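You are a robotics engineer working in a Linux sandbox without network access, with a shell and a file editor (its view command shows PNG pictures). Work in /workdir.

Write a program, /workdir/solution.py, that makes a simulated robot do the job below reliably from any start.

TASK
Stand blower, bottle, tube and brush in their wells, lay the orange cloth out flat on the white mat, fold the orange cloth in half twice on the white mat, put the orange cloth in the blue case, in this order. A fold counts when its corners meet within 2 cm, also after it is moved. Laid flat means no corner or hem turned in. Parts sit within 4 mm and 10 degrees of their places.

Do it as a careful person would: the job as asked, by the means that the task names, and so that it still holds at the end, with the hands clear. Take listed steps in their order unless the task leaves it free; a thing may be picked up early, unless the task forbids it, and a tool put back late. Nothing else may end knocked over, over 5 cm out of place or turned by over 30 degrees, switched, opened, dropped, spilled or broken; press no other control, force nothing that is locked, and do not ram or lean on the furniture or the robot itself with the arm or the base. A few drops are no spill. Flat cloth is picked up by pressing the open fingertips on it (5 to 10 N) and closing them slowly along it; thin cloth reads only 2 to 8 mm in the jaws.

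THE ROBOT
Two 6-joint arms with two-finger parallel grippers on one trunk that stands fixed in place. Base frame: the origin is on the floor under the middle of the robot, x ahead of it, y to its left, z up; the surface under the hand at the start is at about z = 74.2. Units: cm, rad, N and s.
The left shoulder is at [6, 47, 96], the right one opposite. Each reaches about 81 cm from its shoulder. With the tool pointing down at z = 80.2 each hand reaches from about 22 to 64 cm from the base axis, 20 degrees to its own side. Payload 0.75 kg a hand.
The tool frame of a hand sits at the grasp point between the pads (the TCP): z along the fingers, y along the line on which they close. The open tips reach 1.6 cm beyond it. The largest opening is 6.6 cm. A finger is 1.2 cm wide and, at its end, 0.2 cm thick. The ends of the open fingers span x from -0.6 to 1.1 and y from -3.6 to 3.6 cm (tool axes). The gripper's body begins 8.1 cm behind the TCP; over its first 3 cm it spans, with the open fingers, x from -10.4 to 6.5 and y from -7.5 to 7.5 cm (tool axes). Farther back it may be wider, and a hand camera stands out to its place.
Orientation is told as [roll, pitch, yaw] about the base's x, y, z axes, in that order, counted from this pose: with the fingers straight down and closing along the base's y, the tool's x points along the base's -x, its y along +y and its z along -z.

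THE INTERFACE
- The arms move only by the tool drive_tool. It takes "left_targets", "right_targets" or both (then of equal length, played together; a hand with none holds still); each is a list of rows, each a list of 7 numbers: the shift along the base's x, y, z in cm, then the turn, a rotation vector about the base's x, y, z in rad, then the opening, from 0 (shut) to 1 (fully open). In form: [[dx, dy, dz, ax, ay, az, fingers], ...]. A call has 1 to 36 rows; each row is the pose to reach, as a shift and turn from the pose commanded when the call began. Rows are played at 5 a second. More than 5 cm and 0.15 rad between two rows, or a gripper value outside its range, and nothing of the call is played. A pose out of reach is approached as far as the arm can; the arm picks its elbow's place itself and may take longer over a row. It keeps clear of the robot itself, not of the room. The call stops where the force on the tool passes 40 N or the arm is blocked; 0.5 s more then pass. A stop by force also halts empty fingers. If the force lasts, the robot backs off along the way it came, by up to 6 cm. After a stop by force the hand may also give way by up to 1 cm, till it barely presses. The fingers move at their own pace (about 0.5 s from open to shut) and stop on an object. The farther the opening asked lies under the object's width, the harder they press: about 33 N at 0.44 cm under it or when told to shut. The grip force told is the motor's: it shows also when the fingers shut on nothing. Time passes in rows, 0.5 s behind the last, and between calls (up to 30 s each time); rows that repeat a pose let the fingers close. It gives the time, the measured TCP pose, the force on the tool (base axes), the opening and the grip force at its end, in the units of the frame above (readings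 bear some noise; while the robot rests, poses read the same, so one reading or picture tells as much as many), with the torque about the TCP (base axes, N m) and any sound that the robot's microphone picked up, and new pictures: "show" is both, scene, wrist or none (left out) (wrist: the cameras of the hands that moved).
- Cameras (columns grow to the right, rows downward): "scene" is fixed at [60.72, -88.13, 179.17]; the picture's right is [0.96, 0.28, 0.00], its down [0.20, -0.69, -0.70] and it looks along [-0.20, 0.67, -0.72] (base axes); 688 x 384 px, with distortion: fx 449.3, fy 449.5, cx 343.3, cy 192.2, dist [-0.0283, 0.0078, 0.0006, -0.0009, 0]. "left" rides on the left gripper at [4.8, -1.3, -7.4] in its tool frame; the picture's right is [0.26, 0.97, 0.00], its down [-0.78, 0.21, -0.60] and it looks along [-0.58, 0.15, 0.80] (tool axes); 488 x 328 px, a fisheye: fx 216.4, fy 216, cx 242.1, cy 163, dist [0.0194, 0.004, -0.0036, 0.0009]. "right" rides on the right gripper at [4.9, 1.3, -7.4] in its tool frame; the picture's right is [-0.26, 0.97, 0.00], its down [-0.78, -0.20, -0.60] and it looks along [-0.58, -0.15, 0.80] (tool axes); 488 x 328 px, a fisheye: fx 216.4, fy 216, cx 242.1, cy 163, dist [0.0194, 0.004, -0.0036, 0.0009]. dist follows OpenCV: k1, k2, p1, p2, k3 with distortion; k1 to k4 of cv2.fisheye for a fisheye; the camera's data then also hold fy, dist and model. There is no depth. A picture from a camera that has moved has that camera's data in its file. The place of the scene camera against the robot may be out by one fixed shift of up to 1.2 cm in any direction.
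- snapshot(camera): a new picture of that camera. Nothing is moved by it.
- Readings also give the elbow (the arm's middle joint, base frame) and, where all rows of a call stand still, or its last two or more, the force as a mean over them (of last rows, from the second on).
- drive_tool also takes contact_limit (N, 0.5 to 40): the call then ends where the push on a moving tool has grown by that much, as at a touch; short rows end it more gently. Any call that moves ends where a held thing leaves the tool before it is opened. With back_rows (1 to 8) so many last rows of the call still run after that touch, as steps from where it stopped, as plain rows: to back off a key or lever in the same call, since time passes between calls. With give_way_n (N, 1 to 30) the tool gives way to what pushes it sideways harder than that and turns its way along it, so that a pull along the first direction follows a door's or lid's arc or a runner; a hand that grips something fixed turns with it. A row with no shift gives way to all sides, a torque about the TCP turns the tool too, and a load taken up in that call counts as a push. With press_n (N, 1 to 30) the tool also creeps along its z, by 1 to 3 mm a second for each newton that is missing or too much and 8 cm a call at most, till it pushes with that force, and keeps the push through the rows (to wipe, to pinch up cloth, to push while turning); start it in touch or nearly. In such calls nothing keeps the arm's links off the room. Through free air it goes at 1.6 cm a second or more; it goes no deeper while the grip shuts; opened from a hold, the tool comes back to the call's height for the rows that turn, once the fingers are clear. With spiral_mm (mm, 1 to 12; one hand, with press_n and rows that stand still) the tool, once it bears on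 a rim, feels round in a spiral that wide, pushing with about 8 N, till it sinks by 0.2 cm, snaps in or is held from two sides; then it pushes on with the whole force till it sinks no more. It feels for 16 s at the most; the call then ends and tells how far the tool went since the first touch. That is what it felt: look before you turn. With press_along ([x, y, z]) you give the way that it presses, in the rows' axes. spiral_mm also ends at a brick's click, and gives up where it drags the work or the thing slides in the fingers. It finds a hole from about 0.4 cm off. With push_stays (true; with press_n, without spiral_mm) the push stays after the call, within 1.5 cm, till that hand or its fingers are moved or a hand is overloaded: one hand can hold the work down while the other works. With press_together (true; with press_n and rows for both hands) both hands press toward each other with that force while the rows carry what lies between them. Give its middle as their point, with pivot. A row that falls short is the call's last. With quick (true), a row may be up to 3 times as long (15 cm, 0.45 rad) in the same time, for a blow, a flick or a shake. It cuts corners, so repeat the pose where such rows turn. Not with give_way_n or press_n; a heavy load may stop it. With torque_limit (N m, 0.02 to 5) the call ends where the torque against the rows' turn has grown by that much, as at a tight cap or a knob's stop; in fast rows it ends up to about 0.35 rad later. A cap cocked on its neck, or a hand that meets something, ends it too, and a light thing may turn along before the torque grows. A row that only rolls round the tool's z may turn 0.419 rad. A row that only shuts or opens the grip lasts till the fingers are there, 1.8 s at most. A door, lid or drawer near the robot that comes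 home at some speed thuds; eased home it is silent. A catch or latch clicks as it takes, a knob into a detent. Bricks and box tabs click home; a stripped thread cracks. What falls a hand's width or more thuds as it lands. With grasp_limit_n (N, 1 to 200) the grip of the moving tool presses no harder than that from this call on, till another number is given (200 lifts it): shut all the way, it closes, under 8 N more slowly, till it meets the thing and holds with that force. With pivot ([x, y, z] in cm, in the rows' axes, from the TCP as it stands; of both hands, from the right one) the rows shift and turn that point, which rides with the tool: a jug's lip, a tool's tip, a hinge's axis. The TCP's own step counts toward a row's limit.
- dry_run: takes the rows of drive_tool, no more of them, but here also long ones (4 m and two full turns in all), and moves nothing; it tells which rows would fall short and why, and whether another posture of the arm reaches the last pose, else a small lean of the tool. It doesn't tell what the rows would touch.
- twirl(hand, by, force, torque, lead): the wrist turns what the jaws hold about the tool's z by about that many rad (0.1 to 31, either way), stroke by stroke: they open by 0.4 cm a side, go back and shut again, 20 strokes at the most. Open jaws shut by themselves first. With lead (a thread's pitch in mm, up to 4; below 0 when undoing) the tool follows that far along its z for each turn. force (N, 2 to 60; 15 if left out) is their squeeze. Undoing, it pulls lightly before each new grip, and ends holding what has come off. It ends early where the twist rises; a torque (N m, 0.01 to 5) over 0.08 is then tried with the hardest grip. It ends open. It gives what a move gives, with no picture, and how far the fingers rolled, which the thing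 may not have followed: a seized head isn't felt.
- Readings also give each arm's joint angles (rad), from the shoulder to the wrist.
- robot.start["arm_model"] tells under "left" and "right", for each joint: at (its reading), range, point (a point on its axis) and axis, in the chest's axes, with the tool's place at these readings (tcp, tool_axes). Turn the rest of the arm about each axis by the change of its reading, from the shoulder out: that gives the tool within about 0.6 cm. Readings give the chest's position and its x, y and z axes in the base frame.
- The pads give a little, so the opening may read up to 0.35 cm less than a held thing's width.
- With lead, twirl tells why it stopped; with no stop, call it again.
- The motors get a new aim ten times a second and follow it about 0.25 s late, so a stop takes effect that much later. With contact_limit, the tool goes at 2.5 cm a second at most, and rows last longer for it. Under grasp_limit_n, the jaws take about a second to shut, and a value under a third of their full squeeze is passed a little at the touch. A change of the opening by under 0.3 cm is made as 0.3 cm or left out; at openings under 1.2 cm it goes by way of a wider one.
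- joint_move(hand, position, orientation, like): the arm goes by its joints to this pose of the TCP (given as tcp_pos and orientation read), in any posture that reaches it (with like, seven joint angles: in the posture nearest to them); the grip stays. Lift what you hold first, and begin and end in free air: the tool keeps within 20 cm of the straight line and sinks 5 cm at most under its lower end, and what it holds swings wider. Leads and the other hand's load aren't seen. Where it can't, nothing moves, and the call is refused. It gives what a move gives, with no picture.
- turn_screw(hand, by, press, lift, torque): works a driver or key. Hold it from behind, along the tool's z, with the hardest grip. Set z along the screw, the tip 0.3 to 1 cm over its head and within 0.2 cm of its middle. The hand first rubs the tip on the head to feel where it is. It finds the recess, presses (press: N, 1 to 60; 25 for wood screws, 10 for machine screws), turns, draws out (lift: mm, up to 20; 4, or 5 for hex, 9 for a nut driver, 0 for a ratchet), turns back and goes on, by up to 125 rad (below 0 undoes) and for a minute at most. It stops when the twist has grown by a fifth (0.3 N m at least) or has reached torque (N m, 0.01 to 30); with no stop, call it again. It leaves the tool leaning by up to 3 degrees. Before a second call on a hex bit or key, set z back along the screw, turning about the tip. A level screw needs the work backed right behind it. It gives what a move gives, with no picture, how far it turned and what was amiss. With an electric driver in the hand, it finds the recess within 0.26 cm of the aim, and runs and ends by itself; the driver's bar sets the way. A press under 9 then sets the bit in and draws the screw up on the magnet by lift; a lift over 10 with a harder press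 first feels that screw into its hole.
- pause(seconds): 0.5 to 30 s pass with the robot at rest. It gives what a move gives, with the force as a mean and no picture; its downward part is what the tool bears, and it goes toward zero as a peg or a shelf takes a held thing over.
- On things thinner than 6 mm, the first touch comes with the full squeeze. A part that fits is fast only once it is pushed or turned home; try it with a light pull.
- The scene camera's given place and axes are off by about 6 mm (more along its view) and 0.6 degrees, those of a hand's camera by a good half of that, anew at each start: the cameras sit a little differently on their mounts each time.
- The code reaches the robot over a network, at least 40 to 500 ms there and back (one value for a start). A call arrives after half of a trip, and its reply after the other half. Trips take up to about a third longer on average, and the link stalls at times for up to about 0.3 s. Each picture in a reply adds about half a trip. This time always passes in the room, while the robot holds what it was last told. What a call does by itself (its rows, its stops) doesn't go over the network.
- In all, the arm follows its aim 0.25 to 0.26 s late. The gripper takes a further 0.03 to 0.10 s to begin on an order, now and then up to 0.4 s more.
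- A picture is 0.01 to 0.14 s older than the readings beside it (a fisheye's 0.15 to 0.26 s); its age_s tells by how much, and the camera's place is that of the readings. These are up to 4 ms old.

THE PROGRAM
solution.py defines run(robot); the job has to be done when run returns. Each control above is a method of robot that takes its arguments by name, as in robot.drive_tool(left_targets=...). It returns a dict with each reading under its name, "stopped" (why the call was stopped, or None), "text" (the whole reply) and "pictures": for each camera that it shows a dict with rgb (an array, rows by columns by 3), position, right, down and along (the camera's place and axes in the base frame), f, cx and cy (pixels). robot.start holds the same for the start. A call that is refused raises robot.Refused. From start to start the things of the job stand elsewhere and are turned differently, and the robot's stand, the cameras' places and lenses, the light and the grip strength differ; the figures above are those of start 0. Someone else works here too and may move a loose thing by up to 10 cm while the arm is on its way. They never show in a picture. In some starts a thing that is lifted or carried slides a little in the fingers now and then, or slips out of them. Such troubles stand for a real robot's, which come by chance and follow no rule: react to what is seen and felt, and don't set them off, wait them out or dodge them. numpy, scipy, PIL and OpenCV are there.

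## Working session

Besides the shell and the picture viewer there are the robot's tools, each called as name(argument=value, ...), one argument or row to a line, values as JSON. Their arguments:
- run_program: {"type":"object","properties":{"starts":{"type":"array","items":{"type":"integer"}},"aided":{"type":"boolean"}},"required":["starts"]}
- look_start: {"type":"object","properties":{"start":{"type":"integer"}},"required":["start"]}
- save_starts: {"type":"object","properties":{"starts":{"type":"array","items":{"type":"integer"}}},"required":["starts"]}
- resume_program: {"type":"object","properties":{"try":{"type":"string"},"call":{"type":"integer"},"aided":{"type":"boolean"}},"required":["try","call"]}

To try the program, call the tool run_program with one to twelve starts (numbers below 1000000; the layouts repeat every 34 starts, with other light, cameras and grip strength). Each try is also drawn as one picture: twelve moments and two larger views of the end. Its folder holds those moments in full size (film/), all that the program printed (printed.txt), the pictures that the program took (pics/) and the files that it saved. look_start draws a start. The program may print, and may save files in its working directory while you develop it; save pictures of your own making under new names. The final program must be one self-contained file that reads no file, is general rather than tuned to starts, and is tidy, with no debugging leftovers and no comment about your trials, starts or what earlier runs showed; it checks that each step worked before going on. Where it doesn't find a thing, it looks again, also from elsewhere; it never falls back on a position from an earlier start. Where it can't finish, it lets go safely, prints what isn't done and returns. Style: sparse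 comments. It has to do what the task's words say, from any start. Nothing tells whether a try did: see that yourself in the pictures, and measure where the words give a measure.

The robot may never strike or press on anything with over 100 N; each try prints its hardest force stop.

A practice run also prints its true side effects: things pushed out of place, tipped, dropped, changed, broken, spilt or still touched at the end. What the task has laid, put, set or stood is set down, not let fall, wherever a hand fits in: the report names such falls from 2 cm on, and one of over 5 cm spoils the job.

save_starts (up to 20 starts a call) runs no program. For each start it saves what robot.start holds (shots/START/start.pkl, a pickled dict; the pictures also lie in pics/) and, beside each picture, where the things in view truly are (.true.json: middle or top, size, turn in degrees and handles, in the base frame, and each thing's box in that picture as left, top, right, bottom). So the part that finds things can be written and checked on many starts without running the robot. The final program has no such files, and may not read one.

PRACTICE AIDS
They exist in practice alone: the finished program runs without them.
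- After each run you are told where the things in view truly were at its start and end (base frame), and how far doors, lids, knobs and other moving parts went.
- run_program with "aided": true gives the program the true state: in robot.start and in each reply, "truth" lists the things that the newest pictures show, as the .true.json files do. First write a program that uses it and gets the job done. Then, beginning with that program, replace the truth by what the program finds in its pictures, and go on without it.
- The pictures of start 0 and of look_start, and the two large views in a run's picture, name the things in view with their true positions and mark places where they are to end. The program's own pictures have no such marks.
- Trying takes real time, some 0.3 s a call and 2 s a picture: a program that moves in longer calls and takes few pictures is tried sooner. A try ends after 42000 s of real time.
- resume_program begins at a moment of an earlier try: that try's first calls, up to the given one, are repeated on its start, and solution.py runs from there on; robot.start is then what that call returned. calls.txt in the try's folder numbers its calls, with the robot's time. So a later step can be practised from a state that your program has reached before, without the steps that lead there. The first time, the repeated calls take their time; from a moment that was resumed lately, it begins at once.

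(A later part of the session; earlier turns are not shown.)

```bash
cd /workdir; sed -n 392,424p src/a_core.py; cat src/b_survey.py src/c_things.py
```

```text
            J = np.vstack([np.cross(axes, now - points).T, 20 * axes.T])
            step = np.linalg.solve(J.T @ J + 0.05 * np.eye(6), J.T @ miss)
            q = np.clip(q + step * min(1, 0.5 / np.abs(step).max()), low, high)
        return None

    def leaning(self, tip, closing, leans):
        """The first of these leans (level vectors, rad) that leaves the arm an easy reach, else the best."""
        tilts = norm(leans)[:, None]
        along = unit(leans) * np.sin(tilts) - UP * np.cos(tilts)
        wrist = tip - HAND_LENGTH * along - self.shoulder - self.errors[6:9]
        reach = norm(wrist) + 0.25 * np.maximum(0.0, -wrist[:, 2])
        best = np.argmin(np.maximum(reach, EASY_REACH))
        z = along[best]
        y = unit(np.cross(z, heading(closing + np.pi / 2)))
        R = np.array([np.cross(y, z), y, z]).T
        return (tip - R @ TIP, R), reach[best]

    def hand(self, tip, closing, lean=np.zeros(3)):
        """A pose with the fingertips at tip and tool y along the bearing closing, leaning out as far as the reach needs."""
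        outward = heading(bearing(tip - self.shoulder))
        return self.leaning(tip, closing, lean + np.outer(np.linspace(0, 1.3, 200), outward))[0]

    def level_hand(self, tip, closing, lean=np.zeros(3)):
        """As hand, but with both fingertips at one height; None where no such pose reaches."""
        across = heading(closing + np.pi / 2)
        outward = across * np.sign(across @ (tip - self.shoulder))
        pose, reach = self.leaning(tip, closing, np.outer(np.arange(lean @ outward, 0.76, 0.02), outward))
        return pose if reach < EASY_REACH + 0.8 else None

    def reach(self, pose):
        """How far the wrist lies from the shoulder."""
        p, R = pose
        return norm(p + R @ TIP - HAND_LENGTH * R[:, 2] - self.shoulder - self.errors[6:9])


# ---------------------------------------------------------------- getting to know the workplace

class Cell(Rig):
    """The robot in its workplace, with everything measured against the mat."""

    def __init__(self, robot):
        super().__init__(robot)
        self.mat = None

    def home(self, arm):
        p = arm.shoulder + np.array([25.0, -9.0 * arm.side, 6.0])
        return p, attitude(bearing(p - arm.shoulder))

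    def park(self, *arms):
        routes = {}
        for arm in arms:
            p, R = arm.pose
            routes[arm] = [(at_height(p, max(p[2], 92.0)), R), self.home(arm)]
        self.move(routes, step=3.5)

    def radial(self, arm, p, tilt=0.0, roll=0.0):
        return np.asarray(p, float), attitude(bearing(p - arm.shoulder), tilt, roll)

    def find_mat(self):
        start = self.robot.start
        views = [self.scene(start)] + [arm.view(start) for arm in self.arms]
        for lean in (0.0, 0.3, None):
            self.mat = Mat.find(views)
            if self.mat:
                return
            if lean is None:
                raise Trouble("the white mat is not to be seen")
            for arm in self.arms:
                self.go(arm, (self.home(arm)[0] + 6 * UP, attitude(-arm.side * (0.9 - 2 * lean), lean)))
                views.append(self.look(arm))
            views.append(self.scene())

    def calibration_views(self, arm, plan):
        views = []
        for reach, turn, z, tilt, roll in plan:
            yaw = bearing(self.mat.centre - arm.shoulder) + arm.side * turn
            pose = at_height(arm.shoulder + reach * heading(yaw), z), attitude(yaw, tilt, arm.side * roll)
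            try:
                self.go(arm, pose, step=3.5, rest=2)
            except OutOfReach:
                continue
            views.append(self.look(arm))
        return views

    def calibrate(self):
        self.find_mat()
        plans = ([(32, 0.0, 101, 0.05, 0.0), (40, 0.45, 101, -0.25, -1.1), (50, 0.35, 99, 0.0, -1.0), (50, 0.0, 100, -0.3, 0.0),
                  (47, -0.2, 96, 0.0, 0.9), (40, -0.15, 94, 0.4, 0.6), (46, 0.0, 108, 0.35, -0.4)],
                 [(36, 0.2, 104, 0.0, -0.4), (52, 0.1, 97, -0.2, -0.5), (44, -0.1, 99, 0.1, 0.5), (36, -0.1, 96, 0.2, 0.2)])
        self.park(*self.arms)
        for arm in self.arms:
            views = []
            for plan in plans:
                views += self.calibration_views(arm, plan)
                if views and arm.calibrate(views, self.mat) < 0.45:
                    break
            else:
                raise Trouble(f"the {arm.name} camera does not make out the mat")
            if arm is self.left:
                self.mat = Mat(self.mat.centre[:2] - arm.errors[6:8], self.mat.yaw)
                arm.errors[6:8] = 0
                arm.calibrate(views, self.mat)
            self.park(arm)
        self.calibrate_scene()

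    def calibrate_scene(self):
        given = self.scene()
        prior = np.r_[[1.5] * 3, [0.015] * 3]
        x = np.zeros(6)

        def moved(x):
            return given.placed(given.p + x[:3], rot(x[3:]) @ given.R)

        for reach in (14, 6, 3):
            points, pixels, normal = self.mat.edges_in(moved(x), reach)
            x = optimize.least_squares(
                lambda x: np.r_[((moved(x).project(points) - pixels) * normal).sum(1), 0.5 * x / prior],
                x, x_scale=prior, loss="soft_l1", f_scale=reach / 8).x
        view = moved(x)
        self.scene_pose = view.p, view.R
        whites = self.mat.white_in(view)
        if len(whites) > 20:
            self.scene_white = np.median(whites, 0)


# ---------------------------------------------------------------- the items and the case

def axes_about(axis):
    x = unit(np.cross(axis, [0.6, 0.8, 0.01] if abs(axis[2]) > 0.7 else UP))
    return np.array([x, np.cross(axis, x), axis]).T


class Item:
    """A round thing, told by its coloured parts with their radii at some heights. The first part named is its mark."""

    def __init__(self, name, parts, hold, squeeze):
        self.name, self.hold, self.squeeze = name, hold, squeeze
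        self.mark = parts[0][0], np.mean([h for h, _ in parts[0][1]])
        self.parts = sorted(parts, key=lambda part: part[1][0][0])
        self.heights, self.radii = np.vstack([outline for _, outline in self.parts]).T
        self.top, self.width = self.heights[-1], 2 * self.radii.max()
        self.foot, self.axis = None, UP

    @property
    def upright(self):
        return self.axis[2] > 0.9

    def radius(self, h):
        return np.interp(h, self.heights, self.radii, left=-1, right=-1)

    def colour(self, h):
        index = np.searchsorted([outline[-1][0] for _, outline in self.parts[:-1]], h)
        return np.array([colour for colour, _ in self.parts])[index]

    def spheres(self):
        h = np.linspace(0.5, self.top - 0.4, 11)
        return np.c_[self.foot + np.outer(h, self.axis), self.radius(h)]

    def shown(self, points, eye):
        """The colour that the eye meets towards each point, -1 where it misses; in the item's own axes."""
        march = points[:, None] + unit(points - eye)[:, None] * np.arange(-9, 6, 0.04)[:, None]
        inside = norm(march[..., :2]) < self.radius(march[..., 2])
        return np.where(inside.any(1), self.colour(march[np.arange(len(points)), inside.argmax(1), 2]), -1)

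    def outline(self, eye):
        """Points where a colour ends as the eye sees it, the way out of that colour, and the colour."""
        h = np.tile(np.arange(0.15, self.top - 0.1, 0.3), 2)
        r, slope = self.radius(h), (self.radius(h + 0.04) - self.radius(h - 0.04)) / 0.08
        cosine = (r + slope * (eye[2] - h)) / norm(eye[:2])
        angle = bearing(eye) + np.repeat([1, -1], len(h) // 2) * np.arccos(np.clip(cosine, -1, 1))
        radial = np.c_[np.cos(angle), np.sin(angle), 0 * h]
        points, outward = [r[:, None] * radial + np.outer(h, UP)], [unit(radial - np.outer(slope, UP))]
        for h, r in sorted(set(zip(self.heights, self.radii))):
            angle = np.arange(0, 2 * np.pi, 0.3 / r)
            radial = np.c_[np.cos(angle), np.sin(angle), 0 * angle]
            ring = r * radial + h * UP
            out = unit(np.cross(np.cross(UP, radial), ring - eye))
            points, outward = points + [ring, ring], outward + [out, -out]
        points, outward = np.vstack(points), np.vstack(outward)
        inner, outer = self.shown(points - 0.04 * outward, eye), self.shown(points + 0.04 * outward, eye)
        keep = (inner >= 0) & (inner != outer) & ((inner != WHITE) | (outer < 0))
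        return points[keep], outward[keep], inner[keep]

    def guess(self, view, mat, level, axes):
        """The foot and axis at which the picture's colours suit the item best, or None."""
        like = np.nan_to_num(likeness(view.colours()))
        colour, height = self.mark
        rise = height if axes[0][2] > 0.9 else self.width / 2 + 0.8 * self.radius(height)
        marks = view.on_plane(np.argwhere(like[..., colour] > 0.6)[:, ::-1], level + rise)
        marks = marks[mat.on_table(marks)]
        if len(marks) < 6:
            return None
        marks = marks[np.unique(np.round(marks / 0.3), axis=0, return_index=True)[1]]
        best = (0.3, None)
        for axis in axes:
            side = unit(np.cross(axis, marks - view.p))[:, None]
            front = np.cross(axis, side)
            feet, scores = marks - height * axis - self.radius(height) * front[:, 0], []
            for colour, outline in self.parts:
                h = np.linspace(outline[0][0], outline[-1][0], 6)[1:-1]
                middle, r = feet[:, None] + np.outer(h, axis), self.radius(h)[:, None]
                inner, *flanks = (np.nan_to_num(sample(like[..., colour], view.project(middle + shift))).mean(1)
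                                  for shift in (r * front, (r + 0.6) * side, -(r + 0.6) * side))
                if colour != WHITE:
                    scores.append(inner * (1 - 0.45 * np.sum(flanks, 0)) + 0.05)
            score = np.exp(np.log(scores).mean(0))
            if score.max() > best[0]:
                best = score.max(), (feet[score.argmax()], axis)
        return best[1]

    def match(self, views, foot, axis, freedom, reaches=(7, 3, 1.5), squash=np.eye(3)):
        """Fits the outline within the freedom given as rows of (shift, turn); gives the shares found, foot and axis."""
        axes, pivot = squash @ axes_about(axis), foot + self.hold * axis

        def pose(x):
            step = x @ freedom
            R = rot(step[3:]) @ axes
            return pivot + step[:3] - self.hold * R[:, 2], R

        def misses(x):
            p, R = pose(x)
            return [((view.project(p + points @ R.T) - pixels) * normal).sum(1) for view, points, pixels, normal, _ in found]

        x = np.zeros(len(freedom))
        for reach in reaches:
            (p, R), found = pose(x), []
            for view in views:
                points, outward, colours = self.outline(np.linalg.solve(R, view.p - p))
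                seen, pixels, normal = view.edges(p + points @ R.T, outward @ R.T, colours, reach)
                weight = np.where(colours == WHITE, 0.3, 1.0)
                found.append((view, points[seen], pixels[seen], normal[seen], weight[seen] / weight.sum()))
            x = optimize.least_squares(lambda x: np.concatenate(misses(x) + [0.5 * x]), x, loss="cauchy", f_scale=reach / 4).x
        p, R = pose(x)
        return np.array([part[-1] @ (np.abs(miss) < 1) for part, miss in zip(found, misses(x))]), p, R[:, 2]

    def find(self, views, mat, ground, fallen=False):
        """Looks for the item all over the pictures, with fallen also on its side; keeps its place if it is made out."""
        standing = [UP], 0.0, 2 * np.eye(6)[:2]
        lying = [heading(a) for a in np.arange(0, 2 * np.pi, 0.13)], self.width / 2, np.diag([2, 2, 0.2, 0.05, 0.05, 0.3])
        kinds = itertools.product((standing, lying), (MAT_Z, Case.FOAM)) if fallen else [(standing, MAT_Z)]
        best = (0.0, None)
        for ((axes, rise, freedom), level), view in itertools.product(kinds, views):
            guess = self.guess(view, mat, level, axes)
            if guess:
                z = ground(self, guess[0] + 0.4 * self.top * guess[1])
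                if abs(z - level) < 1:
                    shares, *place = self.match(views, at_height(guess[0], z + rise), guess[1], freedom)
                    if shares.max() > 0.3 and shares.sum() > best[0]:
                        best = shares.sum(), place
        self.share = best[0]  #D
        if best[1]:
            self.foot, self.axis = best[1]
        return bool(best[1])


class Case:
    """The case, in axes whose origin is the middle of its big compartment and whose x points to the wells."""

    FLOOR, FOAM, RIM = 74.4, 76.63, 77.0
    HALF, END = 11.2, 17.7
    WELLS = {"blower": (14.6, 8.04, 2.32), "bottle": (14.6, 1.86, 1.82), "tube": (14.6, -3.63, 1.33), "brush": (14.6, -8.62, 0.93)}

    def __init__(self, x, y, yaw):
        self.place, self.yaw = np.array([x, y, yaw]), yaw
        self.centre, self.R = np.array([x, y, 0.0]), rot(UP * yaw)

    def point(self, x, y, z):
        return self.centre + self.R @ np.array([x, y, z], float)

    def local(self, points):
        return (np.asarray(points) - self.centre) @ self.R

    def well(self, item):
        return self.point(*self.WELLS[item.name][:2], self.FLOOR)

    def gap(self, points):
        """How far points lie outside the case, seen from above."""
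        x, y, _ = np.moveaxis(self.local(points), -1, 0)
        return np.maximum(np.maximum(-x, np.abs(y)) - self.HALF, x - self.END) - 0.3

    def spheres(self):
        """Balls along the tops of the walls."""
        along, across = np.arange(-self.HALF, self.END, 0.8), np.arange(-self.HALF, self.HALF, 0.8)
        walls = [(x, y) for x in along for y in (-self.HALF, self.HALF)] + [(x, y) for y in across for x in (-self.HALF, self.HALF, self.END)]
        return np.array([[*self.point(x, y, self.RIM - 0.3), 0.3] for x, y in walls])

    @classmethod
    def guess(cls, view, mat):
        grid = Grid(mat.point(0, -25), (36, 42), 0.4)
        like = np.nan_to_num(likeness(grid.draw(view, view.colours(), cls.FOAM))).astype(np.float32)
        blue, dark, table = like[..., BLUE], like[..., BLACK], like[..., GREEN] + like[..., WHITE]
        offsets = at_height(Grid((0, 0), 24, 0.4).xy, 0)
        best = (120.0, None)
        for yaw in mat.yaw + np.radians(np.arange(-45, 46, 2.5)):
            trial = cls(0, 0, yaw)
            gap, strip = trial.gap(offsets), trial.local(offsets)[..., 0] > cls.HALF
            masks = (gap < 0) & ~strip, (gap < 0) & strip, (gap > 0) & (gap < 3)
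            score = 0.16 * sum(cv2.filter2D(seen, -1, mask.astype(np.float32), borderType=cv2.BORDER_CONSTANT)
                               for seen, mask in zip((blue - table, 0.7 * dark - table, 0.5 * table - 0.4 * blue), masks))
            if score.max() > best[0]:
                best = score.max(), cls(*grid.xy[np.unravel_index(score.argmax(), score.shape)], yaw)
        return best[1]

    def matched(self, view, names):
        """Fits the foam's edges and then the rims of the named wells; gives the share of the best rim and the case."""
        t = np.linspace(0.05, 0.95, 24)[:, None]
        corners = np.array([(self.HALF + 0.3, -self.HALF), (self.END, -self.HALF), (self.END, self.HALF), (self.HALF + 0.3, self.HALF)])
        sides = at_height(np.roll(corners, -1, 0) - corners, 0)
        foam = np.vstack([at_height(corner, 76.8) + t * side for corner, side in zip(corners, sides)])
        foam_out = np.repeat(np.cross(unit(sides), UP), len(t), 0)
        circle = np.array([heading(a) for a in np.linspace(0, 2 * np.pi, 40, endpoint=False)])
        rims = np.vstack([np.r_[x, y, self.FOAM] + r * circle for x, y, r in map(self.WELLS.get, names)])
        case, scale = self, view.f[0] / norm(self.point(self.END, 0, self.FOAM) - view.p)
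        for reach, wells in ((round(scale), False), (round(0.5 * scale), False), (3, True), (1.5, True)):
            points, outward = (rims, np.tile(circle, (len(names), 1))) if wells else (foam, foam_out)
            world, tangents = case.centre + points @ case.R.T, np.cross(UP, outward @ case.R.T)
            outward = np.cross(tangents, view.p - world)
            seen, pixels, normal = view.edges(world, outward, None if wells else np.full(len(points), BLACK), reach)

            def misses(x, start=case):
                moved = Case(*start.place + x * [1, 1, 0.05])
                return np.r_[((view.project(moved.centre + points @ moved.R.T) - pixels) * normal).sum(1)[seen], x * [0.3, 0.3, 3 if wells else 0.3]]

            fit = optimize.least_squares(misses, np.zeros(3), loss="cauchy", f_scale=reach / 4)
            case = Case(*case.place + fit.x * [1, 1, 0.05])
        seen[seen] = np.abs(fit.fun[:-3]) < 0.6
        return seen.reshape(len(names), -1).mean(1).max(), case


def kit():
    return [
        Item("blower", [(ORANGE, [(6.6, 0.8), (7.1, 0.8), (7.6, 0.42), (10.8, 0.2)]),
                        (BLACK, [(0, 1.85), (0.5, 2.08), (1.4, 2.22), (2.5, 2.23), (3.5, 2.17), (4.5, 2.0), (5.3, 1.72), (6, 1.32), (6.6, 0.8)])], 3.4, 8),
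        Item("bottle", [(TEAL, [(3, 1.75), (5.8, 1.75)]), (WHITE, [(0, 1.62), (0.15, 1.75), (3, 1.75)]),
                        (WHITE, [(5.8, 1.75), (6.9, 1.75), (7.4, 1.4), (7.8, 0.96)]), (TEAL, [(7.8, 0.96), (8.95, 0.96)]),
                        (WHITE, [(8.95, 0.73), (10.2, 0.73)])], 5.4, 15),
        Item("tube", [(YELLOW, [(0, 1.1), (0.15, 1.24), (7.2, 1.25)]), (WHITE, [(7.2, 1.3), (8.35, 1.3)])], 5.4, 12),
        Item("brush", [(RED, [(0, 0.77), (5.9, 0.77)]), (WHITE, [(5.9, 0.68), (7.1, 0.65)]),
                       (BLACK, [(7.1, 0.6), (9.2, 0.82)])], 4.9, 20),
    ]
```

```bash
cd /workdir; cat src/d_items.py
```

```text
# ---------------------------------------------------------------- handling the items

PAD = np.array([0.26, 0.0, 0.6])
HAND_CORNERS = np.array([*itertools.product((-10.4, 6.5), (-7.5, 7.5), (-8.1, -12, -16, -20)), (7.5, 0, -6.5)])


class Lost(Trouble):
    """A thing is no longer where it was seen or held."""


def hand_gap(pose, opening, balls):
    """How near the hand comes to balls given as rows of (x, y, z, radius)."""
    x, y, z = ((balls[:, :3] - pose[0]) @ pose[1]).T
    back, out = TIP[2] - z, np.abs(y) - opening / 2
    finger = np.max([np.abs(x - 0.26) - 0.5 - 0.3 * np.clip(back, 0, 6), -out, 0.9 * (out - 0.3 - 0.45 * np.maximum(back, 0)), -back], 0)
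    body = np.max([x - 6.5, -10.4 - x, np.abs(y) - 7.5, z + 8.1], 0)
    camera = norm(np.c_[x - 5.2, y / 1.5, z + 8.5]) - 3
    return np.min(np.min([finger, body, camera], 0) - balls[:, 3], initial=9.0)


class ItemHands(Cell):
    """Finds the items, brings them over to the right hand by way of the mat and stands them in their wells."""

    def __init__(self, robot):
        super().__init__(robot)
        self.items, self.packed = kit(), []
        self.case = None
        self.heap = np.zeros((0, 4))
        self.held = None

    # -- looking

    def take_turn(self, arm):
        other = self.left if arm is self.right else self.right
        if norm(other.pose[0] - self.home(other)[0]) > 3:
            self.park(other)

    def rise(self, arm, z=89.0):
        p, R = arm.pose
        if p[2] < z - 0.5:
            self.go(arm, (at_height(p, z), R))

    def viewpoint(self, arm, target, height, swing=0.0, back=0.25, dip=0.42):
        """A pose from which the target shows well clear of the fingers, or None."""
        yaw = bearing(target - arm.shoulder) + swing
        for back in np.arange(back, 1.6, 0.1):
            R = attitude(yaw, max(np.arctan(back) - dip, -0.15))
            pose = at_height(target - back * height * heading(yaw), TABLE_Z + height) - R @ arm.mount[0], R
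            if arm.reaches(pose) and self.room(pose) > 1:
                return pose
        return None

    def look_at(self, arm, target, height=27.0, swing=0.0):
        pose = self.viewpoint(arm, target, height, swing)
        if pose is None:
            return None
        self.take_turn(arm)
        self.rise(arm)
        self.go(arm, pose, grip=1.0, step=3.5, rest=2)
        return self.look(arm)

    def lookouts(self, last=None):
        """Pictures of the place where a thing was last, then of the whole table."""
        places = [] if last is None else [(last, 27, 0.5), (last, 27, -0.5)]
        places += [(self.mat.point(x, y), 36, swing) for x, y, swing in (
            (12, 34, 0), (8, 24, 0.6), (12, 44, -0.6), (-10, 40, 0), (0, 0, 0), (0, -30, 0), (15, -15, 0.5), (-12, -48, 0))]
        for target, height, swing in places:
            view = self.look_at(min(self.arms, key=lambda arm: norm(target - arm.shoulder) + 14 * arm.side), target, height, swing)
            if view:
                yield view

    def note_heap(self, view):
        grid = Grid(self.mat.point(0, 30), (24, 30), 1.0)
        cloth = ndimage.binary_opening(likeness(grid.draw(view, view.colours(), TABLE_Z + 2))[..., ORANGE] > 0.5, np.ones((4, 4)))
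        if cloth.sum() > 60:
            xy = grid.xy[::2, ::2][cloth[::2, ::2]]
            self.heap = np.c_[at_height(xy, TABLE_Z + 2), np.ones(len(xy))]

    def ground(self, item, point):
        """The height of what the item rests on at this point."""
        if self.case.gap(point) > 0:
            return self.mat.ground(point)
        on_foam = self.case.local(point)[0] > Case.HALF and norm((point - self.case.well(item))[:2]) > 1.2
        return Case.FOAM if on_foam else Case.FLOOR

    def find(self, item, views, fallen=False):
        return item.find(views, self.mat, self.ground, fallen or not item.upright)

    def locate(self, item, fallen=False):
        """Finds the item, and on the way the others that stand about."""
        views = []
        for view in self.lookouts(item.foot):
            views = views[-1:] + [view]
            self.note_heap(view)
            found = [other for other in self.items if other not in self.packed and self.find(other, views, fallen and other is item)]
            log("locate", item.name, [(o.name, o.foot, o.axis[2].round(1), round(o.share, 2)) for o in found])  #D
            if item in found and len(views) == 2:
                return
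            fallen = fallen or (item.foot is not None and len(views) == 2)
        if fallen:
            raise Trouble(f"the {item.name} is nowhere to be seen")
        self.locate(item, True)

    def see_case(self, view):
        """Keeps the case's place if the picture shows it well enough."""
        free = [item.name for item in self.items if item not in self.packed] or list(Case.WELLS)
        for guess in (lambda: self.case, lambda: Case.guess(view, self.mat)):
            case = guess()
            if case:
                share, case = case.matched(view, free)
                log("  case", case.place, round(share, 2))  #D
                if share > 0.6:
                    self.case = case
                    for item in self.packed:
                        item.foot = case.well(item)
                    return True
        return False

    def locate_case(self):
        for height, swing in ((24, 0), (34, 0.6), (34, -0.6)):
            rough = self.case if self.case and not swing else Case.guess(self.scene(), self.mat)
            target = rough.point(Case.END - 3, 0, 0) if rough else self.mat.point(5, -30)
            view = self.look_at(self.right, target, height, swing)
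            if view and self.see_case(view):
                return
        raise Trouble("the case's wells are not to be seen")

    # -- planning

    def room(self, pose):
        """How far the hand's body keeps from the table, the case, the walls and the robot's stand."""
        corners = pose[0] + HAND_CORNERS @ pose[1].T
        x, y = self.mat.local(corners).T
        below = np.where(self.case.gap(corners) < 5, Case.RIM - 1.5, TABLE_Z) if self.case else Case.RIM
        stand = np.maximum(corners[:, 0] - STAND_X, corners[:, 2] - STAND_Z)
        return min(FAR_WALL - x.max(), SIDE_WALL - y.max(), np.min(corners[:, 2] - below), stand.min())

    def obstacles(self, but=None):
        return np.vstack([self.heap] + [item.spheres() for item in self.items if item is not but and item.foot is not None])

    @staticmethod
    def opening_for(item):
        return min(FULL_OPEN, item.width + 2.2)

    @staticmethod
    def grasp_pose(item, foot, yaw, tilt):
        R = attitude(yaw, tilt)
        return foot + item.hold * UP - R @ PAD, R

    @staticmethod
    def stand_off(item, pose):
        p, R = pose
        return p + (item.top - item.hold + 3) * UP - (3 + 5 * norm(R[:2, 2])) * np.cross(R[:, 1], UP), R

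    def clearance(self, pose, above, opening, balls):
        gaps = [hand_gap((pose[0] + s * (above[0] - pose[0]), pose[1]), opening, balls) for s in (0, 0.3, 0.6, 1)]
        return min(*gaps, self.room(pose) - 1)

    def approach(self, arm, item, foot, tilts, opening, margin=0.0):
        """The clearest (yaw, tilt) at which the hand can hold the item standing at foot, or None."""
        balls, radial, options = self.obstacles(item), bearing(foot - arm.shoulder), []
        for swing, tilt in itertools.product(np.linspace(-1.5, 1.5, 21), tilts):
            pose = self.grasp_pose(item, foot, radial + swing, tilt)
            if arm.reach(pose) < EASY_REACH + 0.8 - margin:
                above = self.stand_off(item, pose)
                gap = self.clearance(pose, above, opening, balls)
                if gap > 0.5 + 0.2 * margin:
                    cost = 2 * abs(tilt) + 0.2 * abs(swing) + 1.5 * max(0, 1.8 - gap) + 0.2 * max(0, arm.reach(pose) - 55)
                    options.append((cost, radial + swing, tilt, pose, above))
        for _, yaw, tilt, pose, above in sorted(options, key=lambda option: option[0]):
            if arm.reaches(pose, above):
                return yaw, tilt
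        return None

    def mat_places(self, item, cost):
        """Places on the mat, the least crowded and costly first."""
        balls = self.obstacles(item)

        def crowding(foot):
            return max(0, 15 - np.min(norm((balls[:, :3] - foot)[:, :2]), initial=15)) + max(0, 8 - self.case.gap(foot))

        places = [self.mat.point(x, y) for x in np.arange(-16.5, 17, 1.5) for y in np.arange(-16.5, 17, 1.5)]
        return sorted(places, key=lambda foot: crowding(foot) + cost(foot))

    def free_place(self, arm, item, tilt, start, aside=False):
        """A place on the mat with the hand's yaw there: out of the way, or where the right hand can take the item."""
        def cost(foot):
            own = arm.reach(self.grasp_pose(item, foot, bearing(foot - arm.shoulder), tilt))
            right = 0 if aside else norm((foot - self.right.shoulder)[:2])
            return max(0, own - 55) + max(0, right - 53) + 0.2 * norm(foot - self.mat.point(-6, 14 if aside else -4))

        for foot in self.mat_places(item, cost)[:400:2]:
            way = self.approach(arm, item, foot, [tilt], self.opening_for(item), 1.0)
            if way and arm.passes(start, self.grasp_pose(item, foot + 3 * UP, *way)):
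                return foot, way[0]
        raise Trouble(f"there is no room on the mat for the {item.name}")

    def way_to_well(self, item):
        """How the right hand takes the item so that it can also stand it in its well, or None."""
        for margin, tilt in itertools.product((1.5, 0.5), np.arange(0, 0.75, 0.1)):
            way = self.approach(self.right, item, item.foot, [tilt], self.opening_for(item))
            if way and self.approach(self.right, item, self.case.well(item), [tilt], item.width + 0.9, margin):
                return way
        return None

    # -- holding

    def close_on(self, arm, item):
        width = 2 * item.radius(item.hold)
        self.fingers({arm: min(1.0, (width + 0.5) / FULL_OPEN)})
        self.fingers({arm: 0.0}, rows=1, grasp_limit_n=item.squeeze)
        self.fingers({arm: 0.0}, rows=1)
        p, R = arm.pose
        foot, axis = (item.foot - p) @ R, item.axis @ R
        self.held = foot * [1, 0, 1], unit(axis * [1, 0, 1])
        log("  closed", arm.opening, self.reading[arm.name + "_grasp_force"], foot, axis)  #D
        self.check_grip(arm, item)

    def check_grip(self, arm, item):
        if arm.opening < item.radius(item.hold):
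            p, R = arm.pose
            item.foot = at_height(p + R @ self.held[0], TABLE_Z)
            raise Lost(f"the {item.name} is not in the hand")

    def inspect(self, arm, item):
        """Sees whether the item has slid or swung in the fingers; gives the picture."""
        self.check_grip(arm, item)
        view = self.look(arm)
        p, R = view.tool
        foot, axis, zero = p + R @ self.held[0], R @ self.held[1], np.zeros(3)
        slide, side = np.r_[axis, zero], np.r_[0.04 * R[:, 1], zero]
        swing = [np.r_[0.15 * np.cross(axis, R[:, 1]), zero], np.r_[zero, 0.08 * R[:, 1]]]
        squash = np.eye(3) - np.outer(R[:, 1], R[:, 1]) * np.clip(1 - (view.opening + 0.36) / item.width, 0, 0.3)
        fits = [item.match([view], foot, axis, np.array(freedom), reaches, squash) for freedom, reaches in (
            ([0.1 * slide, side], (3, 1.5)), ([0.8 * slide, side], (16, 8, 3, 1.5)), ([0.8 * slide, side, *swing], (16, 8, 3, 1.5)))]
        best = np.argmax([fit[0][0] - handicap for fit, handicap in zip(fits, (0, 0.1, 0.2))])
        log("  held", view.opening, np.array([f[0][0] for f in fits]), best, (fits[2][1] - foot) @ R, (fits[2][2] - axis) @ R, tr(self, item, foot))  #D
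        if best and fits[best][0][0] > 0.35:
            self.held = (fits[best][1] - p) @ R, fits[best][2] @ R
        return view

    def pick(self, arm, item, pose_for, above):
        """Takes the item at the pose that pose_for gives for it, coming from above."""
        self.take_turn(arm)
        self.rise(arm)
        self.go(arm, (at_height(above[0], max(above[0][2], 89)), above[1]), above, grip=1.0, step=3, rest=2)
        view, foot, axis = self.look(arm), item.foot, item.axis
        if not self.find(item, [view]) or norm(item.foot - foot) + 3 * norm(item.axis - axis) > 1.2:
            raise Lost(f"the {item.name} is not where it was")
        log("  before", item.foot - foot, round(item.share, 2), tr(self, item, item.foot))  #D
        p, R = pose_for(item)
        self.fingers({arm: self.opening_for(item) / FULL_OPEN}, rows=1)
        if self.go(arm, (p + 3 * UP, R), (p + 1.2 * UP, R), step=1.5, contact_limit=14):
            raise Lost(f"something is in the way to the {item.name}")
        shares, foot, _ = item.match([self.look(arm)], item.foot, item.axis, 0.3 * np.eye(6)[:2])
        log("  around", foot - item.foot, shares, tr(self, item, foot), arm.pose[0] - p)  #D
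        if shares[0] < 0.15:
            raise Lost(f"the {item.name} is not between the fingers")
        item.foot = foot
        self.lower(arm, pose_for(item), (0.7, 0.3, 0))
        self.close_on(arm, item)

    def pick_standing(self, arm, item, yaw, tilt):
        def pose_for(item):
            return self.grasp_pose(item, item.foot, yaw, tilt)

        self.pick(arm, item, pose_for, self.stand_off(item, pose_for(item)))

    def holding_pose(self, foot, yaw):
        """The pose at which the held item stands upright with its foot there."""
        in_hand, axis = self.held
        R = attitude(yaw, np.arctan2(-axis[0], -axis[2]))
        return foot - R @ in_hand, R

    def foot_in(self, pose):
        return pose[0] + pose[1] @ self.held[0]

    def carry(self, arm, item, goal, lowest):
        """Takes the item to above a pose, its foot at lowest or as much higher as what is in the way needs."""
        balls, best = self.obstacles(item), (-np.inf, None)
        for z, inward in itertools.product(np.arange(lowest, TABLE_Z + 15, 1.5), (0, 7, 14)):
            first, last = ((p + (z - self.foot_in((p, R))[2]) * UP, R) for p, R in (arm.pose, goal))
            p, R = arm.sweep(first, last, [0.5])[0]
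            via = p - inward * heading(bearing(p - arm.shoulder)), R
            poses = arm.sweep(first, via, np.linspace(0.16, 1, 11)) + arm.sweep(via, last, np.linspace(0, 0.84, 11))
            feet = np.array([self.foot_in(pose) for pose in poses])
            beside = norm(feet[:, None, :2] - balls[:, :2]) - (item.width / 2 if item.upright else item.top)
            gap = min(np.min(np.maximum(beside, z - balls[:, 2]) - balls[:, 3], initial=9),
                      z - np.where(self.case.gap(feet) < item.width, Case.RIM, MAT_Z).max(),
                      0.3 + min(hand_gap(pose, arm.opening, balls) for pose in poses))
            if gap > best[0] and all(arm.inverse(*pose) is not None for pose in [first, last] + poses[::3]):
                best = gap, (first, via, last)
                if gap > 1.5:
                    break
        if best[0] < 0.3:
            raise OutOfReach(f"there is no way to carry the {item.name}")
        log("  carry at", z, inward, best[0], self.foot_in(goal))  #D
        self.go(arm, best[1][0], step=1.5)
        self.inspect(arm, item)
        self.go(arm, *best[1][1:], step=2, rest=2)

    def let_go(self, arm, item, opening):
        self.fingers({arm: min(1.0, (arm.opening + 0.7) / FULL_OPEN)}, rows=1)
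        self.fingers({arm: min(1.0, opening / FULL_OPEN)}, rows=1, grasp_limit_n=200)
        self.held, (p, R) = None, arm.pose
        self.go(arm, (p + 2.5 * UP, R), self.stand_off(item, (p, R)), step=1.5)

    def set_down(self, arm, item, foot, yaw):
        self.carry(arm, item, self.holding_pose(foot, yaw), MAT_Z + 2)
        self.inspect(arm, item)
        self.lower(arm, self.holding_pose(foot, yaw), (1.1, 0.6))
        self.go(arm, self.holding_pose(foot - 0.2 * UP, yaw), step=0.3, contact_limit=9)
        log("  set", self.foot_in(arm.pose) - foot, arm.force, tr(self, item, foot))  #D
        item.foot, item.axis = at_height(self.foot_in(arm.pose), MAT_Z), UP
        self.let_go(arm, item, self.opening_for(item))

    def put_back(self, arm, item):
        tilt = np.arctan2(-self.held[1][0], -self.held[1][2])
        self.set_down(arm, item, *self.free_place(arm, item, tilt, arm.pose))

    # -- the wells

    def insert(self, item):
        """Stands the held item in its well; gives whether it went in."""
        arm = self.right
        for _ in range(6):
            well = self.case.well(item)
            way = self.approach(arm, item, well, [np.arctan2(-self.held[1][0], -self.held[1][2])], item.width + 0.9)
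            if not way:
                break
            yaw = way[0]
            self.carry(arm, item, self.holding_pose(well + heading(yaw), yaw), Case.RIM + 3)
            if not self.see_case(self.inspect(arm, item)):
                self.go(arm, (arm.pose[0] + 8 * UP, arm.pose[1]), rest=2)
                self.see_case(self.inspect(arm, item))
                continue
            if norm(self.case.well(item) - well) > 1.0:
                continue
            well = self.case.well(item)
            rim = at_height(well, Case.FOAM)
            self.lower(arm, self.holding_pose(rim, yaw), (2.0, 1.2, 0.7, 0.35))
            log("  over", self.foot_in(arm.pose) - rim, tr(self, item, self.foot_in(arm.pose)), arm.force)  #D
            stopped = self.go(arm, self.holding_pose(rim - 1.1 * UP, yaw), step=0.3, contact_limit=9)
            log("  in", bool(stopped), self.foot_in(arm.pose) - rim, arm.force)  #D
            if self.foot_in(arm.pose)[2] > Case.FOAM - 0.6:
                reply = self.call("drive_tool", right_targets=[[0.0] * 7] * 3, press_n=6, press_along=[0, 0, -1], spiral_mm=4)
                log("  spiral", reply["text"].split("t:")[0][:200], reply["stopped"], self.foot_in(arm.pose) - rim, arm.force, reply["t"])  #D
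            self.inspect(arm, item)
            if Case.FLOOR + 0.25 < self.foot_in(arm.pose)[2] < Case.FOAM - 0.6:
                self.go(arm, self.holding_pose(well - 0.1 * UP, yaw), step=0.5, contact_limit=10)
                self.inspect(arm, item)
            log("  home", self.foot_in(arm.pose) - well, arm.force, tr(self, item, well))  #D
            if self.foot_in(arm.pose)[2] < Case.FLOOR + 0.8:
                item.foot, item.axis = well, UP
                self.let_go(arm, item, item.width + 0.9)
                return True
        self.put_back(arm, item)
        return False

    def in_well(self, item):
        self.fingers({self.right: 1.0}, rows=1)
        view, well = self.look(self.right), self.case.well(item)
        shares, foot, _ = item.match([view], well, UP, 0.5 * np.eye(6)[:2])
        log("  in well", shares, foot - well, tr(self, item, well))  #D
        return shares[0] > 0.25 and norm(foot - well) < 0.6

    # -- fallen items

    def lying_pose(self, item, foot, axis, R):
        p = foot + item.hold * axis - R @ PAD
        lowest = (p + R @ TIP)[2] - 0.5 * abs(R[2, 0])
        return p + max(0, self.ground(item, p) + 0.15 - lowest) * UP, R

    def lying_grasp(self, arm, item, foot, axis, attitudes):
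        """The first of these attitudes at which the hand can take the item lying there, or None."""
        balls = np.vstack([self.obstacles(item), self.case.spheres()])
        for R in attitudes:
            pose = self.lying_pose(item, foot, axis, R)
            above = pose[0] + 9 * UP, R
            if self.clearance(pose, above, item.width + 1.5, balls) > 0.2 and arm.reaches(pose, above):
                return R
        return None

    def pick_lying(self, arm, item, R):
        def pose_for(item):
            return self.lying_pose(item, item.foot, item.axis, R)

        self.pick(arm, item, pose_for, (pose_for(item)[0] + 9 * UP, R))

    def stand_up(self, item):
        """A hand that leans over the item's top swings it upright; where none can, the item is first laid better."""
        def over_the_top(axis):
            return [attitude(bearing(axis), lean) for lean in (-0.72, -0.62, -0.52)]

        arms = sorted(self.arms, key=lambda arm: norm(item.foot - arm.shoulder))
        for arm in arms:
            R = self.lying_grasp(arm, item, item.foot, item.axis, over_the_top(item.axis))
            if R is not None:
                self.pick_lying(arm, item, R)
                return self.put_back(arm, item)
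        leans = sorted(itertools.product(np.arange(-0.4, 0.66, 0.1), (0, 0.3, -0.3, 0.6, -0.6), (0, np.pi)),
                       key=lambda option: abs(option[0]) + 2 * abs(option[1]))
        for arm in arms:
            R = self.lying_grasp(arm, item, item.foot, item.axis, [attitude(bearing(item.axis) + skew + flip, lean) for lean, skew, flip in leans])
            if R is not None:
                return self.lay_better(arm, item, R, over_the_top)
        raise Trouble(f"the fallen {item.name} is out of reach")

    def lay_better(self, arm, item, R, attitudes_for):
        along = np.cross(R[:, 1], UP) * np.sign(np.cross(R[:, 1], UP) @ item.axis)
        start = item.foot + item.hold * item.axis + 4 * UP, R
        for middle in self.mat_places(item, lambda place: 0.3 * norm(place - self.mat.point(-10, 7 * arm.side)))[:60]:
            for swing in (0, 0.5, -0.5, 1.0, -1.0, 1.4, -1.4, 1.9, -1.9):
                axis = heading(bearing(middle - arm.shoulder) + swing)
                foot = middle + item.width / 2 * UP - item.hold * axis
                goal = self.lying_pose(item, foot, axis, rot(UP * (bearing(axis) - bearing(along))) @ R)
                if (self.lying_grasp(arm, item, foot, axis, attitudes_for(axis)) is not None
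                        and self.lying_grasp(arm, item, foot, axis, [goal[1]]) is not None and arm.passes(start, goal)):
                    self.pick_lying(arm, item, R)
                    self.carry(arm, item, goal, MAT_Z + item.width / 2 + 2)
                    self.lower(arm, goal, (1.0, 0.4, -0.1), contact_limit=10)
                    item.foot, item.axis = foot, axis
                    return self.let_go(arm, item, self.opening_for(item))
        raise Trouble(f"there is no room on the mat for the fallen {item.name}")

    # -- the whole way of an item

    def fetch(self, item):
        """The left hand brings the item to the mat, or else sets aside what hems it in; gives whether it was the item."""
        others = [other for other in self.items if other not in self.packed and other.foot is not None and other.upright]
        for thing in sorted(others, key=lambda other: norm(other.foot - item.foot)):
            way = self.approach(self.left, thing, thing.foot, np.arange(0, 1.05, 0.1), self.opening_for(thing), 0.8)
            if way:
                start = self.grasp_pose(thing, thing.foot + 3 * UP, *way)
                foot, yaw = self.free_place(self.left, thing, way[1], start, thing is not item)
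                log(thing.name, "left", way, foot, yaw)  #D
                self.pick_standing(self.left, thing, *way)
                self.set_down(self.left, thing, foot, yaw)
                return thing is item
        raise Trouble(f"the {item.name} is out of reach")

    def pack(self, item):
        seen = False
        for _ in range(14):
            try:
                if not seen:
                    self.locate(item)
                seen = False
                if not item.upright:
                    self.stand_up(item)
                elif norm(item.foot - self.case.well(item)) < 1.2:
                    return self.packed.append(item)
                elif way := self.way_to_well(item):
                    log(item.name, "way", way, self.reading["t"])  #D
                    self.pick_standing(self.right, item, *way)
                    if self.insert(item) and self.in_well(item):
                        return self.packed.append(item)
                    self.locate_case()
                else:
                    seen = self.fetch(item)
            except Lost as lost:
                log("LOST", lost, self.reading["t"])  #D
                self.held = None
                self.fingers({arm: max(arm.grip, 0.5) for arm in self.arms}, grasp_limit_n=200)
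        raise Trouble(f"the {item.name} is not in its well")
```

```bash
cd /workdir; cat e15.py e8.py; python3 both.py; cat runs/036_start3/calls.txt | tail -40 | cut -c1-200; ls runs/036_start3
```

```text
def run(robot):
    def body(c):
        c.calibrate(); c.calibrated=1; c.locate_case()
        try:
            for it in c.items:
                c.pack(it); log('PACKED',it.name,c.reading['t'],c.ncalls)
        except Trouble as e:
            log('FAILED',traceback.format_exc()[-500:]); print('FAILED',e)
            if c.held: return
        c.park(*c.arms); checkpoint(c,'packed'); log('calls',c.ncalls)
        for k in range(3):
            try: c.spread_once(c.see_cloth(),k==0)
            except Lost as e: log('LOST',e)
        c.see_cloth()
    record(ClothHands,robot,body)
def run(robot):
    e=Exp(robot,'/workdir/cal13'); c=e.c; L,R=c.arms; M=c.mat; H=np.pi/2
    c.press=9; c.squeeze=200; o=e.own(); mid=np.r_[32.8,3.5,0]
    leans={R:np.array([.58,0,0])}
    c.move({L:[L.hand(at_height(mid+[13,6,0],88),H)],R:[R.hand(at_height(mid+[0,-6,0],88),3*H,leans[R])]})
    ok=c.pinch({L:(mid+[13.2,0,0],H),R:(mid+[4,0,0],3*H)},4.5,leans); e.snap(None,L,R,tag='pinched')
    if not ok: return
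    xl,xr=M.local(L.tip)[0]-.1,M.local(R.tip)[0]+.1; y0=M.local(R.tip)[1]
    def go(*ws,**k): log(c.trace({L:[(M.point(xl,y,z),H) for y,z in ws],R:[(M.point(xr,y,z),3*H) for y,z in ws]},leans=leans,**k))
    go((y0,16),(-7,16),step=1.2); e.snap(None,tag='top')
    go((-3,13),(5,4),(8.5,1.2),step=1.2); e.snap(None,tag='down')
    c.fingers({L:.35,R:.35},1,grasp_limit_n=200)
    go((12,1.5),(12,7),step=1); e.snap(R,tag='up')
    c.move({a:[(a.pose[0]+[0,a.side*8,6],a.pose[1])] for a in c.arms})
    overview(e)
runs/036_start3
SEEN 0 646.0 area 842 True (0.98, 75.7) 0:0.05*3 1:0.78*0 2:0.81*1 3:0.65*2
   sides [29.27 29.53 29.5  28.22] [1.63 0.66 0.01 0.65] 0.85 pairs [29.41 29.21 28.23 27.57 41.52 39.32] own [[60.5, -9.4, 74.5], [61.1, 20.0, 74.8], [31.9, 20.7, 74.8], [33.0, -7.5, 74.3]] open 0.98 top 75.7
  down [ 0.01 -0.11  0.12 74.35  8.5 ] [ 0.03  0.08 -0.07 74.27  7.  ]
  pinched [(0.25, 17.6), (0.23, 17.6)] 656.6 own [[58.9, -9.5, 74.4], [59.4, 20.2, 74.7], [33.5, 20.8, 74.8], [34.3, -7.7, 74.3]] open 0.89 top 76.6
  hang own [[29.1, -9.7, 78.2], [28.6, 19.3, 77.7], [27.2, 19.4, 77.9], [28.8, -8.8, 79.9]] open 0.11 top 93.1 2.58 [0.25, 0.23]
  down own [[36.6, -9.9, 74.3], [36.2, 19.9, 74.3], [35.8, 20.0, 74.7], [37.4, -8.8, 74.6]] open 0.48 top 77.0 3.9
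SEEN 1 674.9 area 425 True (0.5, 75.8) 0:0.79*0 1:0.68 2:0.61 3:0.75*1
   sides [14.29 28.94 14.87 29.79] [0.97 0.13 0.23 0.75] 0.77 pairs [29.8   0.65 28.74  1.5  29.91 28.63] own [[36.5, -9.9, 74.3], [36.1, 19.9, 74.3], [35.7, 20.0, 74.8], [37.3, -8.7, 74.7]] open 0.5 top 75.8
gap 1.68 [(7.3750335696526435), (1.5122255118819226)] [([ 0.12,  0.  , -0.99]), ([ 0.56,  0.  , -0.83])]
  down [ 0.05 -0.12 -0.29 74.5  11.2 ] [ 0.36  0.39 -0.64 74.64  7.3 ]
  down [ 0.17 -0.07 -0.3  74.47  9.6 ] [ 0.03  0.07 -0.25 74.67  8.1 ]
  pinched [(0.2, 32.7), (0.2, 33.3)] 694.0 own [[35.5, -8.1, 74.3], [37.3, 19.7, 74.3], [36.2, 18.2, 75.0], [36.1, -6.3, 74.6]] open 0.46 top 76.4
  hang own [[51.8, 10.8, 74.3], [47.9, 17.5, 74.3], [34.7, 17.9, 79.5], [38.1, 16.4, 78.9]] open 0.13 top 93.1 6.86 [0.2, 0.2]
  down own [[52.3, 7.9, 74.3], [53.1, 13.5, 77.0], [35.4, 8.1, 74.3], [38.2, 5.6, 75.3]] open 0.32 top 79.4 1.55
SEEN 2 714.1 area 279 True (0.35, 79.3) 0:0.66 1:0.02 2:0.75 3:0.60*2
   sides [14.97 19.64 23.17 12.99] [ 0.4   0.51  2.77 -0.23] 1.54 pairs [ 6.09 19.1   3.46 14.41 16.93 17.29] own [[52.3, 8.0, 74.3], [53.3, 13.2, 77.3], [35.4, 7.1, 74.6], [38.2, 5.1, 75.0]] open 0.35 top 79.3

373 640.0 s drive_tool
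374 644.6 s drive_tool
375 646.0 s drive_tool
376 646.1 s snapshot
377 646.2 s snapshot
378 648.8 s drive_tool
379 650.4 s drive_tool
380 651.6 s drive_tool
381 653.0 s drive_tool
382 656.6 s drive_tool
383 662.6 s drive_tool
384 662.7 s snapshot
385 667.2 s drive_tool
386 667.3 s snapshot
387 667.4 s snapshot
388 669.1 s drive_tool
389 672.3 s drive_tool
390 674.9 s drive_tool
391 675.0 s snapshot
392 675.1 s snapshot
393 679.8 s drive_tool
394 681.4 s drive_tool
395 682.8 s drive_tool
396 684.2 s drive_tool
397 685.5 s drive_tool
398 686.8 s drive_tool
399 687.7 s drive_tool
400 689.2 s drive_tool
401 690.6 s drive_tool
402 694.0 s drive_tool
403 699.4 s drive_tool
404 699.5 s snapshot
405 704.2 s drive_tool
406 704.3 s snapshot
407 704.4 s snapshot
408 705.9 s drive_tool
409 709.1 s drive_tool
410 714.1 s drive_tool
411 714.2 s snapshot
412 714.3 s snapshot
calls.txt
film
film.png
log.txt
notes.pkl
pics
printed.txt
sheet.png
shots.pkl
solution.py
```

```bash
cd /workdir; cat >> dev.py <<'E'
def trial(c,arm,point,closing,w,press,rows=6,drift=np.zeros(3),squeeze=200,lift=3,tag='',lean=np.zeros(3),undo=True):
    g=Grip(point,closing,w,drift,lean); assert c.can_take(arm,g)
    c.touch_down({arm:g},press); o0=np.array(truth(c,'cloth')['own_corners']); z=arm.tip[2]; f=arm.force[2]; t0=c.reading['t']
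    sh=np.r_[np.linspace(0,1,rows+1)[1:],1]
    st=c.bear_down({arm:[(s*g.drift,(1-s)*arm.grip) for s in sh]},press,grasp_limit_n=squeeze); a=arm.opening
    if a>.3: c.bear_down({arm:[(np.zeros(3),0.)]*4},press)
    b=arm.opening; o1=np.array(truth(c,'cloth')['own_corners']); t1=c.reading['t']
    c.go(arm,(arm.pose[0]+lift*UP,arm.pose[1]),step=1)
    log('TRIAL',tag,'w',w,'F',press,'rows',rows,'z',z,'f',f,'open',a,b,arm.opening,st,'dt',t1-t0,'moved',(o1-o0)@heading(closing))
    snap(c,f'{tag} F{press} w{w} o{arm.opening}',arm)
    if undo:
        c.go(arm,(arm.pose[0]-(lift-.6)*UP,arm.pose[1]),step=1); c.unpinch({arm:g})
    return g
E
cat > e21.py <<'E'
def run(robot):
    e=Exp(robot,'/workdir/runs/029_start3/packed')
    def body(c):
        c.cloth_at=c.mat.point(2,0); o=seen(c); m=o.quad().mean(0); H=np.pi/2
        for y,w,F,rows in ((0,4.5,14,6),(-8,4.5,5,6),(8,4.5,9,18),(-4,4.5,22,6),(4,6.4,9,8)):
            trial(c,c.right,m+[0,y,0],H,w,F,rows)
        seen(c)
    record(e.c,robot,body)
E
./build.sh e21.py
```

```text
(no output)
```

resume_program(
  try="036_start3",
  call=392,
  aided=true,
)

```text
start 3: the program ran to its end; ended at 677 s after 3 calls; force stops 0; side effects: none; picture: runs/037_start3/film.png
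truly, at the start (base frame, cm): black air blower middle [65.7, 27.0, 79.4], turned -166.0 degrees; white spray bottle middle [56.9, 35.1, 79.1], turned 154.0 degrees; yellow swab tube middle [44.6, 55.5, 78.2], turned 93.0 degrees; red keyboard brush middle [54.5, 29.1, 78.6], turned -87.0 degrees; orange cloth middle [31.4, 35.8, 75.7], its own corners [[27.6, 35.3, 74.1], [34.2, 29.2, 74.1], [34.2, 30.2, 76.7], [34.9, 48.3, 74.2]], 24% lying open; white mat top [43.5, 6.0, 74.2], turned -90.0 degrees; blue case top [37.0, -27.5, 74.4], turned -90.0 degrees; blue case middle [40.2, -27.5, 75.5], turned -90.0 degrees
truly, at the end (base frame, cm): black air blower middle [51.3, -19.9, 79.8], turned 75.0 degrees; white spray bottle middle [51.5, -26.3, 79.5], turned 95.0 degrees; yellow swab tube middle [51.3, -31.6, 78.6], turned 29.0 degrees; red keyboard brush middle [51.4, -36.6, 79.0], turned -137.0 degrees; orange cloth middle [42.8, 5.3, 74.5], its own corners [[36.5, -9.9, 74.3], [36.1, 19.9, 74.3], [35.7, 20.0, 74.8], [37.3, -8.7, 74.7]], 50% lying open; white mat top [43.5, 6.0, 74.2], turned -90.0 degrees; blue case top [36.8, -27.9, 74.4], turned -90.0 degrees; blue case middle [40.0, -27.9, 75.5], turned -90.0 degrees
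FAILED AssertionError()
```

```bash
cd /workdir; python3 both.py
```

```text
runs/037_start3
SEEN 0 676.6 area 424 True (0.5, 75.8) 0:0.84*0 1:0.75 2:0.80 3:0.67*1
   sides [14.29 29.03 14.87 29.72] [1.04 0.18 0.23 0.76] 0.77 pairs [29.8   0.65 28.74  1.5  29.91 28.63] own [[36.5, -9.9, 74.3], [36.1, 19.9, 74.3], [35.7, 20.0, 74.8], [37.3, -8.7, 74.7]] open 0.5 top 75.8
FAILED 676.6 Traceback (most recent call last):
  File "solution.py", line 2019, in record
    try: body(c)
         ~~~~^^^
  File "solution.py", line 2102, in body
    trial(c,c.right,m+[0,y,0],H,w,F,rows)
    ~~~~~^^^^^^^^^^^^^^^^^^^^^^^^^^^^^^^^
  File "solution.py", line 2085, in trial
    g=Grip(point,closing,w,drift,lean); assert c.can_take(arm,g)
                                               ~~~~~~~~~~^^^^^^^
AssertionError
```

```bash
cd /workdir; sed -i 's/trial(c,c.right,m+\[0,y,0\],H/trial(c,c.left,m+[0,y+2,0],-H/' e21.py; ./build.sh e21.py
```

```text
(no output)
```

resume_program(
  try="036_start3",
  call=392,
  aided=true,
)

```text
start 3: the program ran to its end; ended at 804 s after 80 calls; force stops 0; side effects: none; picture: runs/038_start3/film.png
truly, at the start (base frame, cm): black air blower middle [65.7, 27.0, 79.4], turned -166.0 degrees; white spray bottle middle [56.9, 35.1, 79.1], turned 154.0 degrees; yellow swab tube middle [44.6, 55.5, 78.2], turned 93.0 degrees; red keyboard brush middle [54.5, 29.1, 78.6], turned -87.0 degrees; orange cloth middle [31.4, 35.8, 75.7], its own corners [[27.6, 35.3, 74.1], [34.2, 29.2, 74.1], [34.2, 30.2, 76.7], [34.9, 48.3, 74.2]], 24% lying open; white mat top [43.5, 6.0, 74.2], turned -90.0 degrees; blue case top [37.0, -27.5, 74.4], turned -90.0 degrees; blue case middle [40.2, -27.5, 75.5], turned -90.0 degrees
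truly, at the end (base frame, cm): black air blower middle [51.3, -19.9, 79.8], turned 75.0 degrees; white spray bottle middle [51.5, -26.3, 79.5], turned 95.0 degrees; yellow swab tube middle [51.3, -31.6, 78.6], turned 29.0 degrees; red keyboard brush middle [51.4, -36.6, 79.0], turned -137.0 degrees; orange cloth middle [41.8, 7.9, 74.6], its own corners [[33.6, -5.3, 74.3], [37.4, 23.4, 74.3], [35.1, 20.6, 74.7], [35.2, -4.6, 74.7]], 48% lying open; white mat top [43.5, 6.0, 74.2], turned -90.0 degrees; blue case top [36.8, -27.9, 74.4], turned -90.0 degrees; blue case middle [40.0, -27.9, 75.5], turned -90.0 degrees
```

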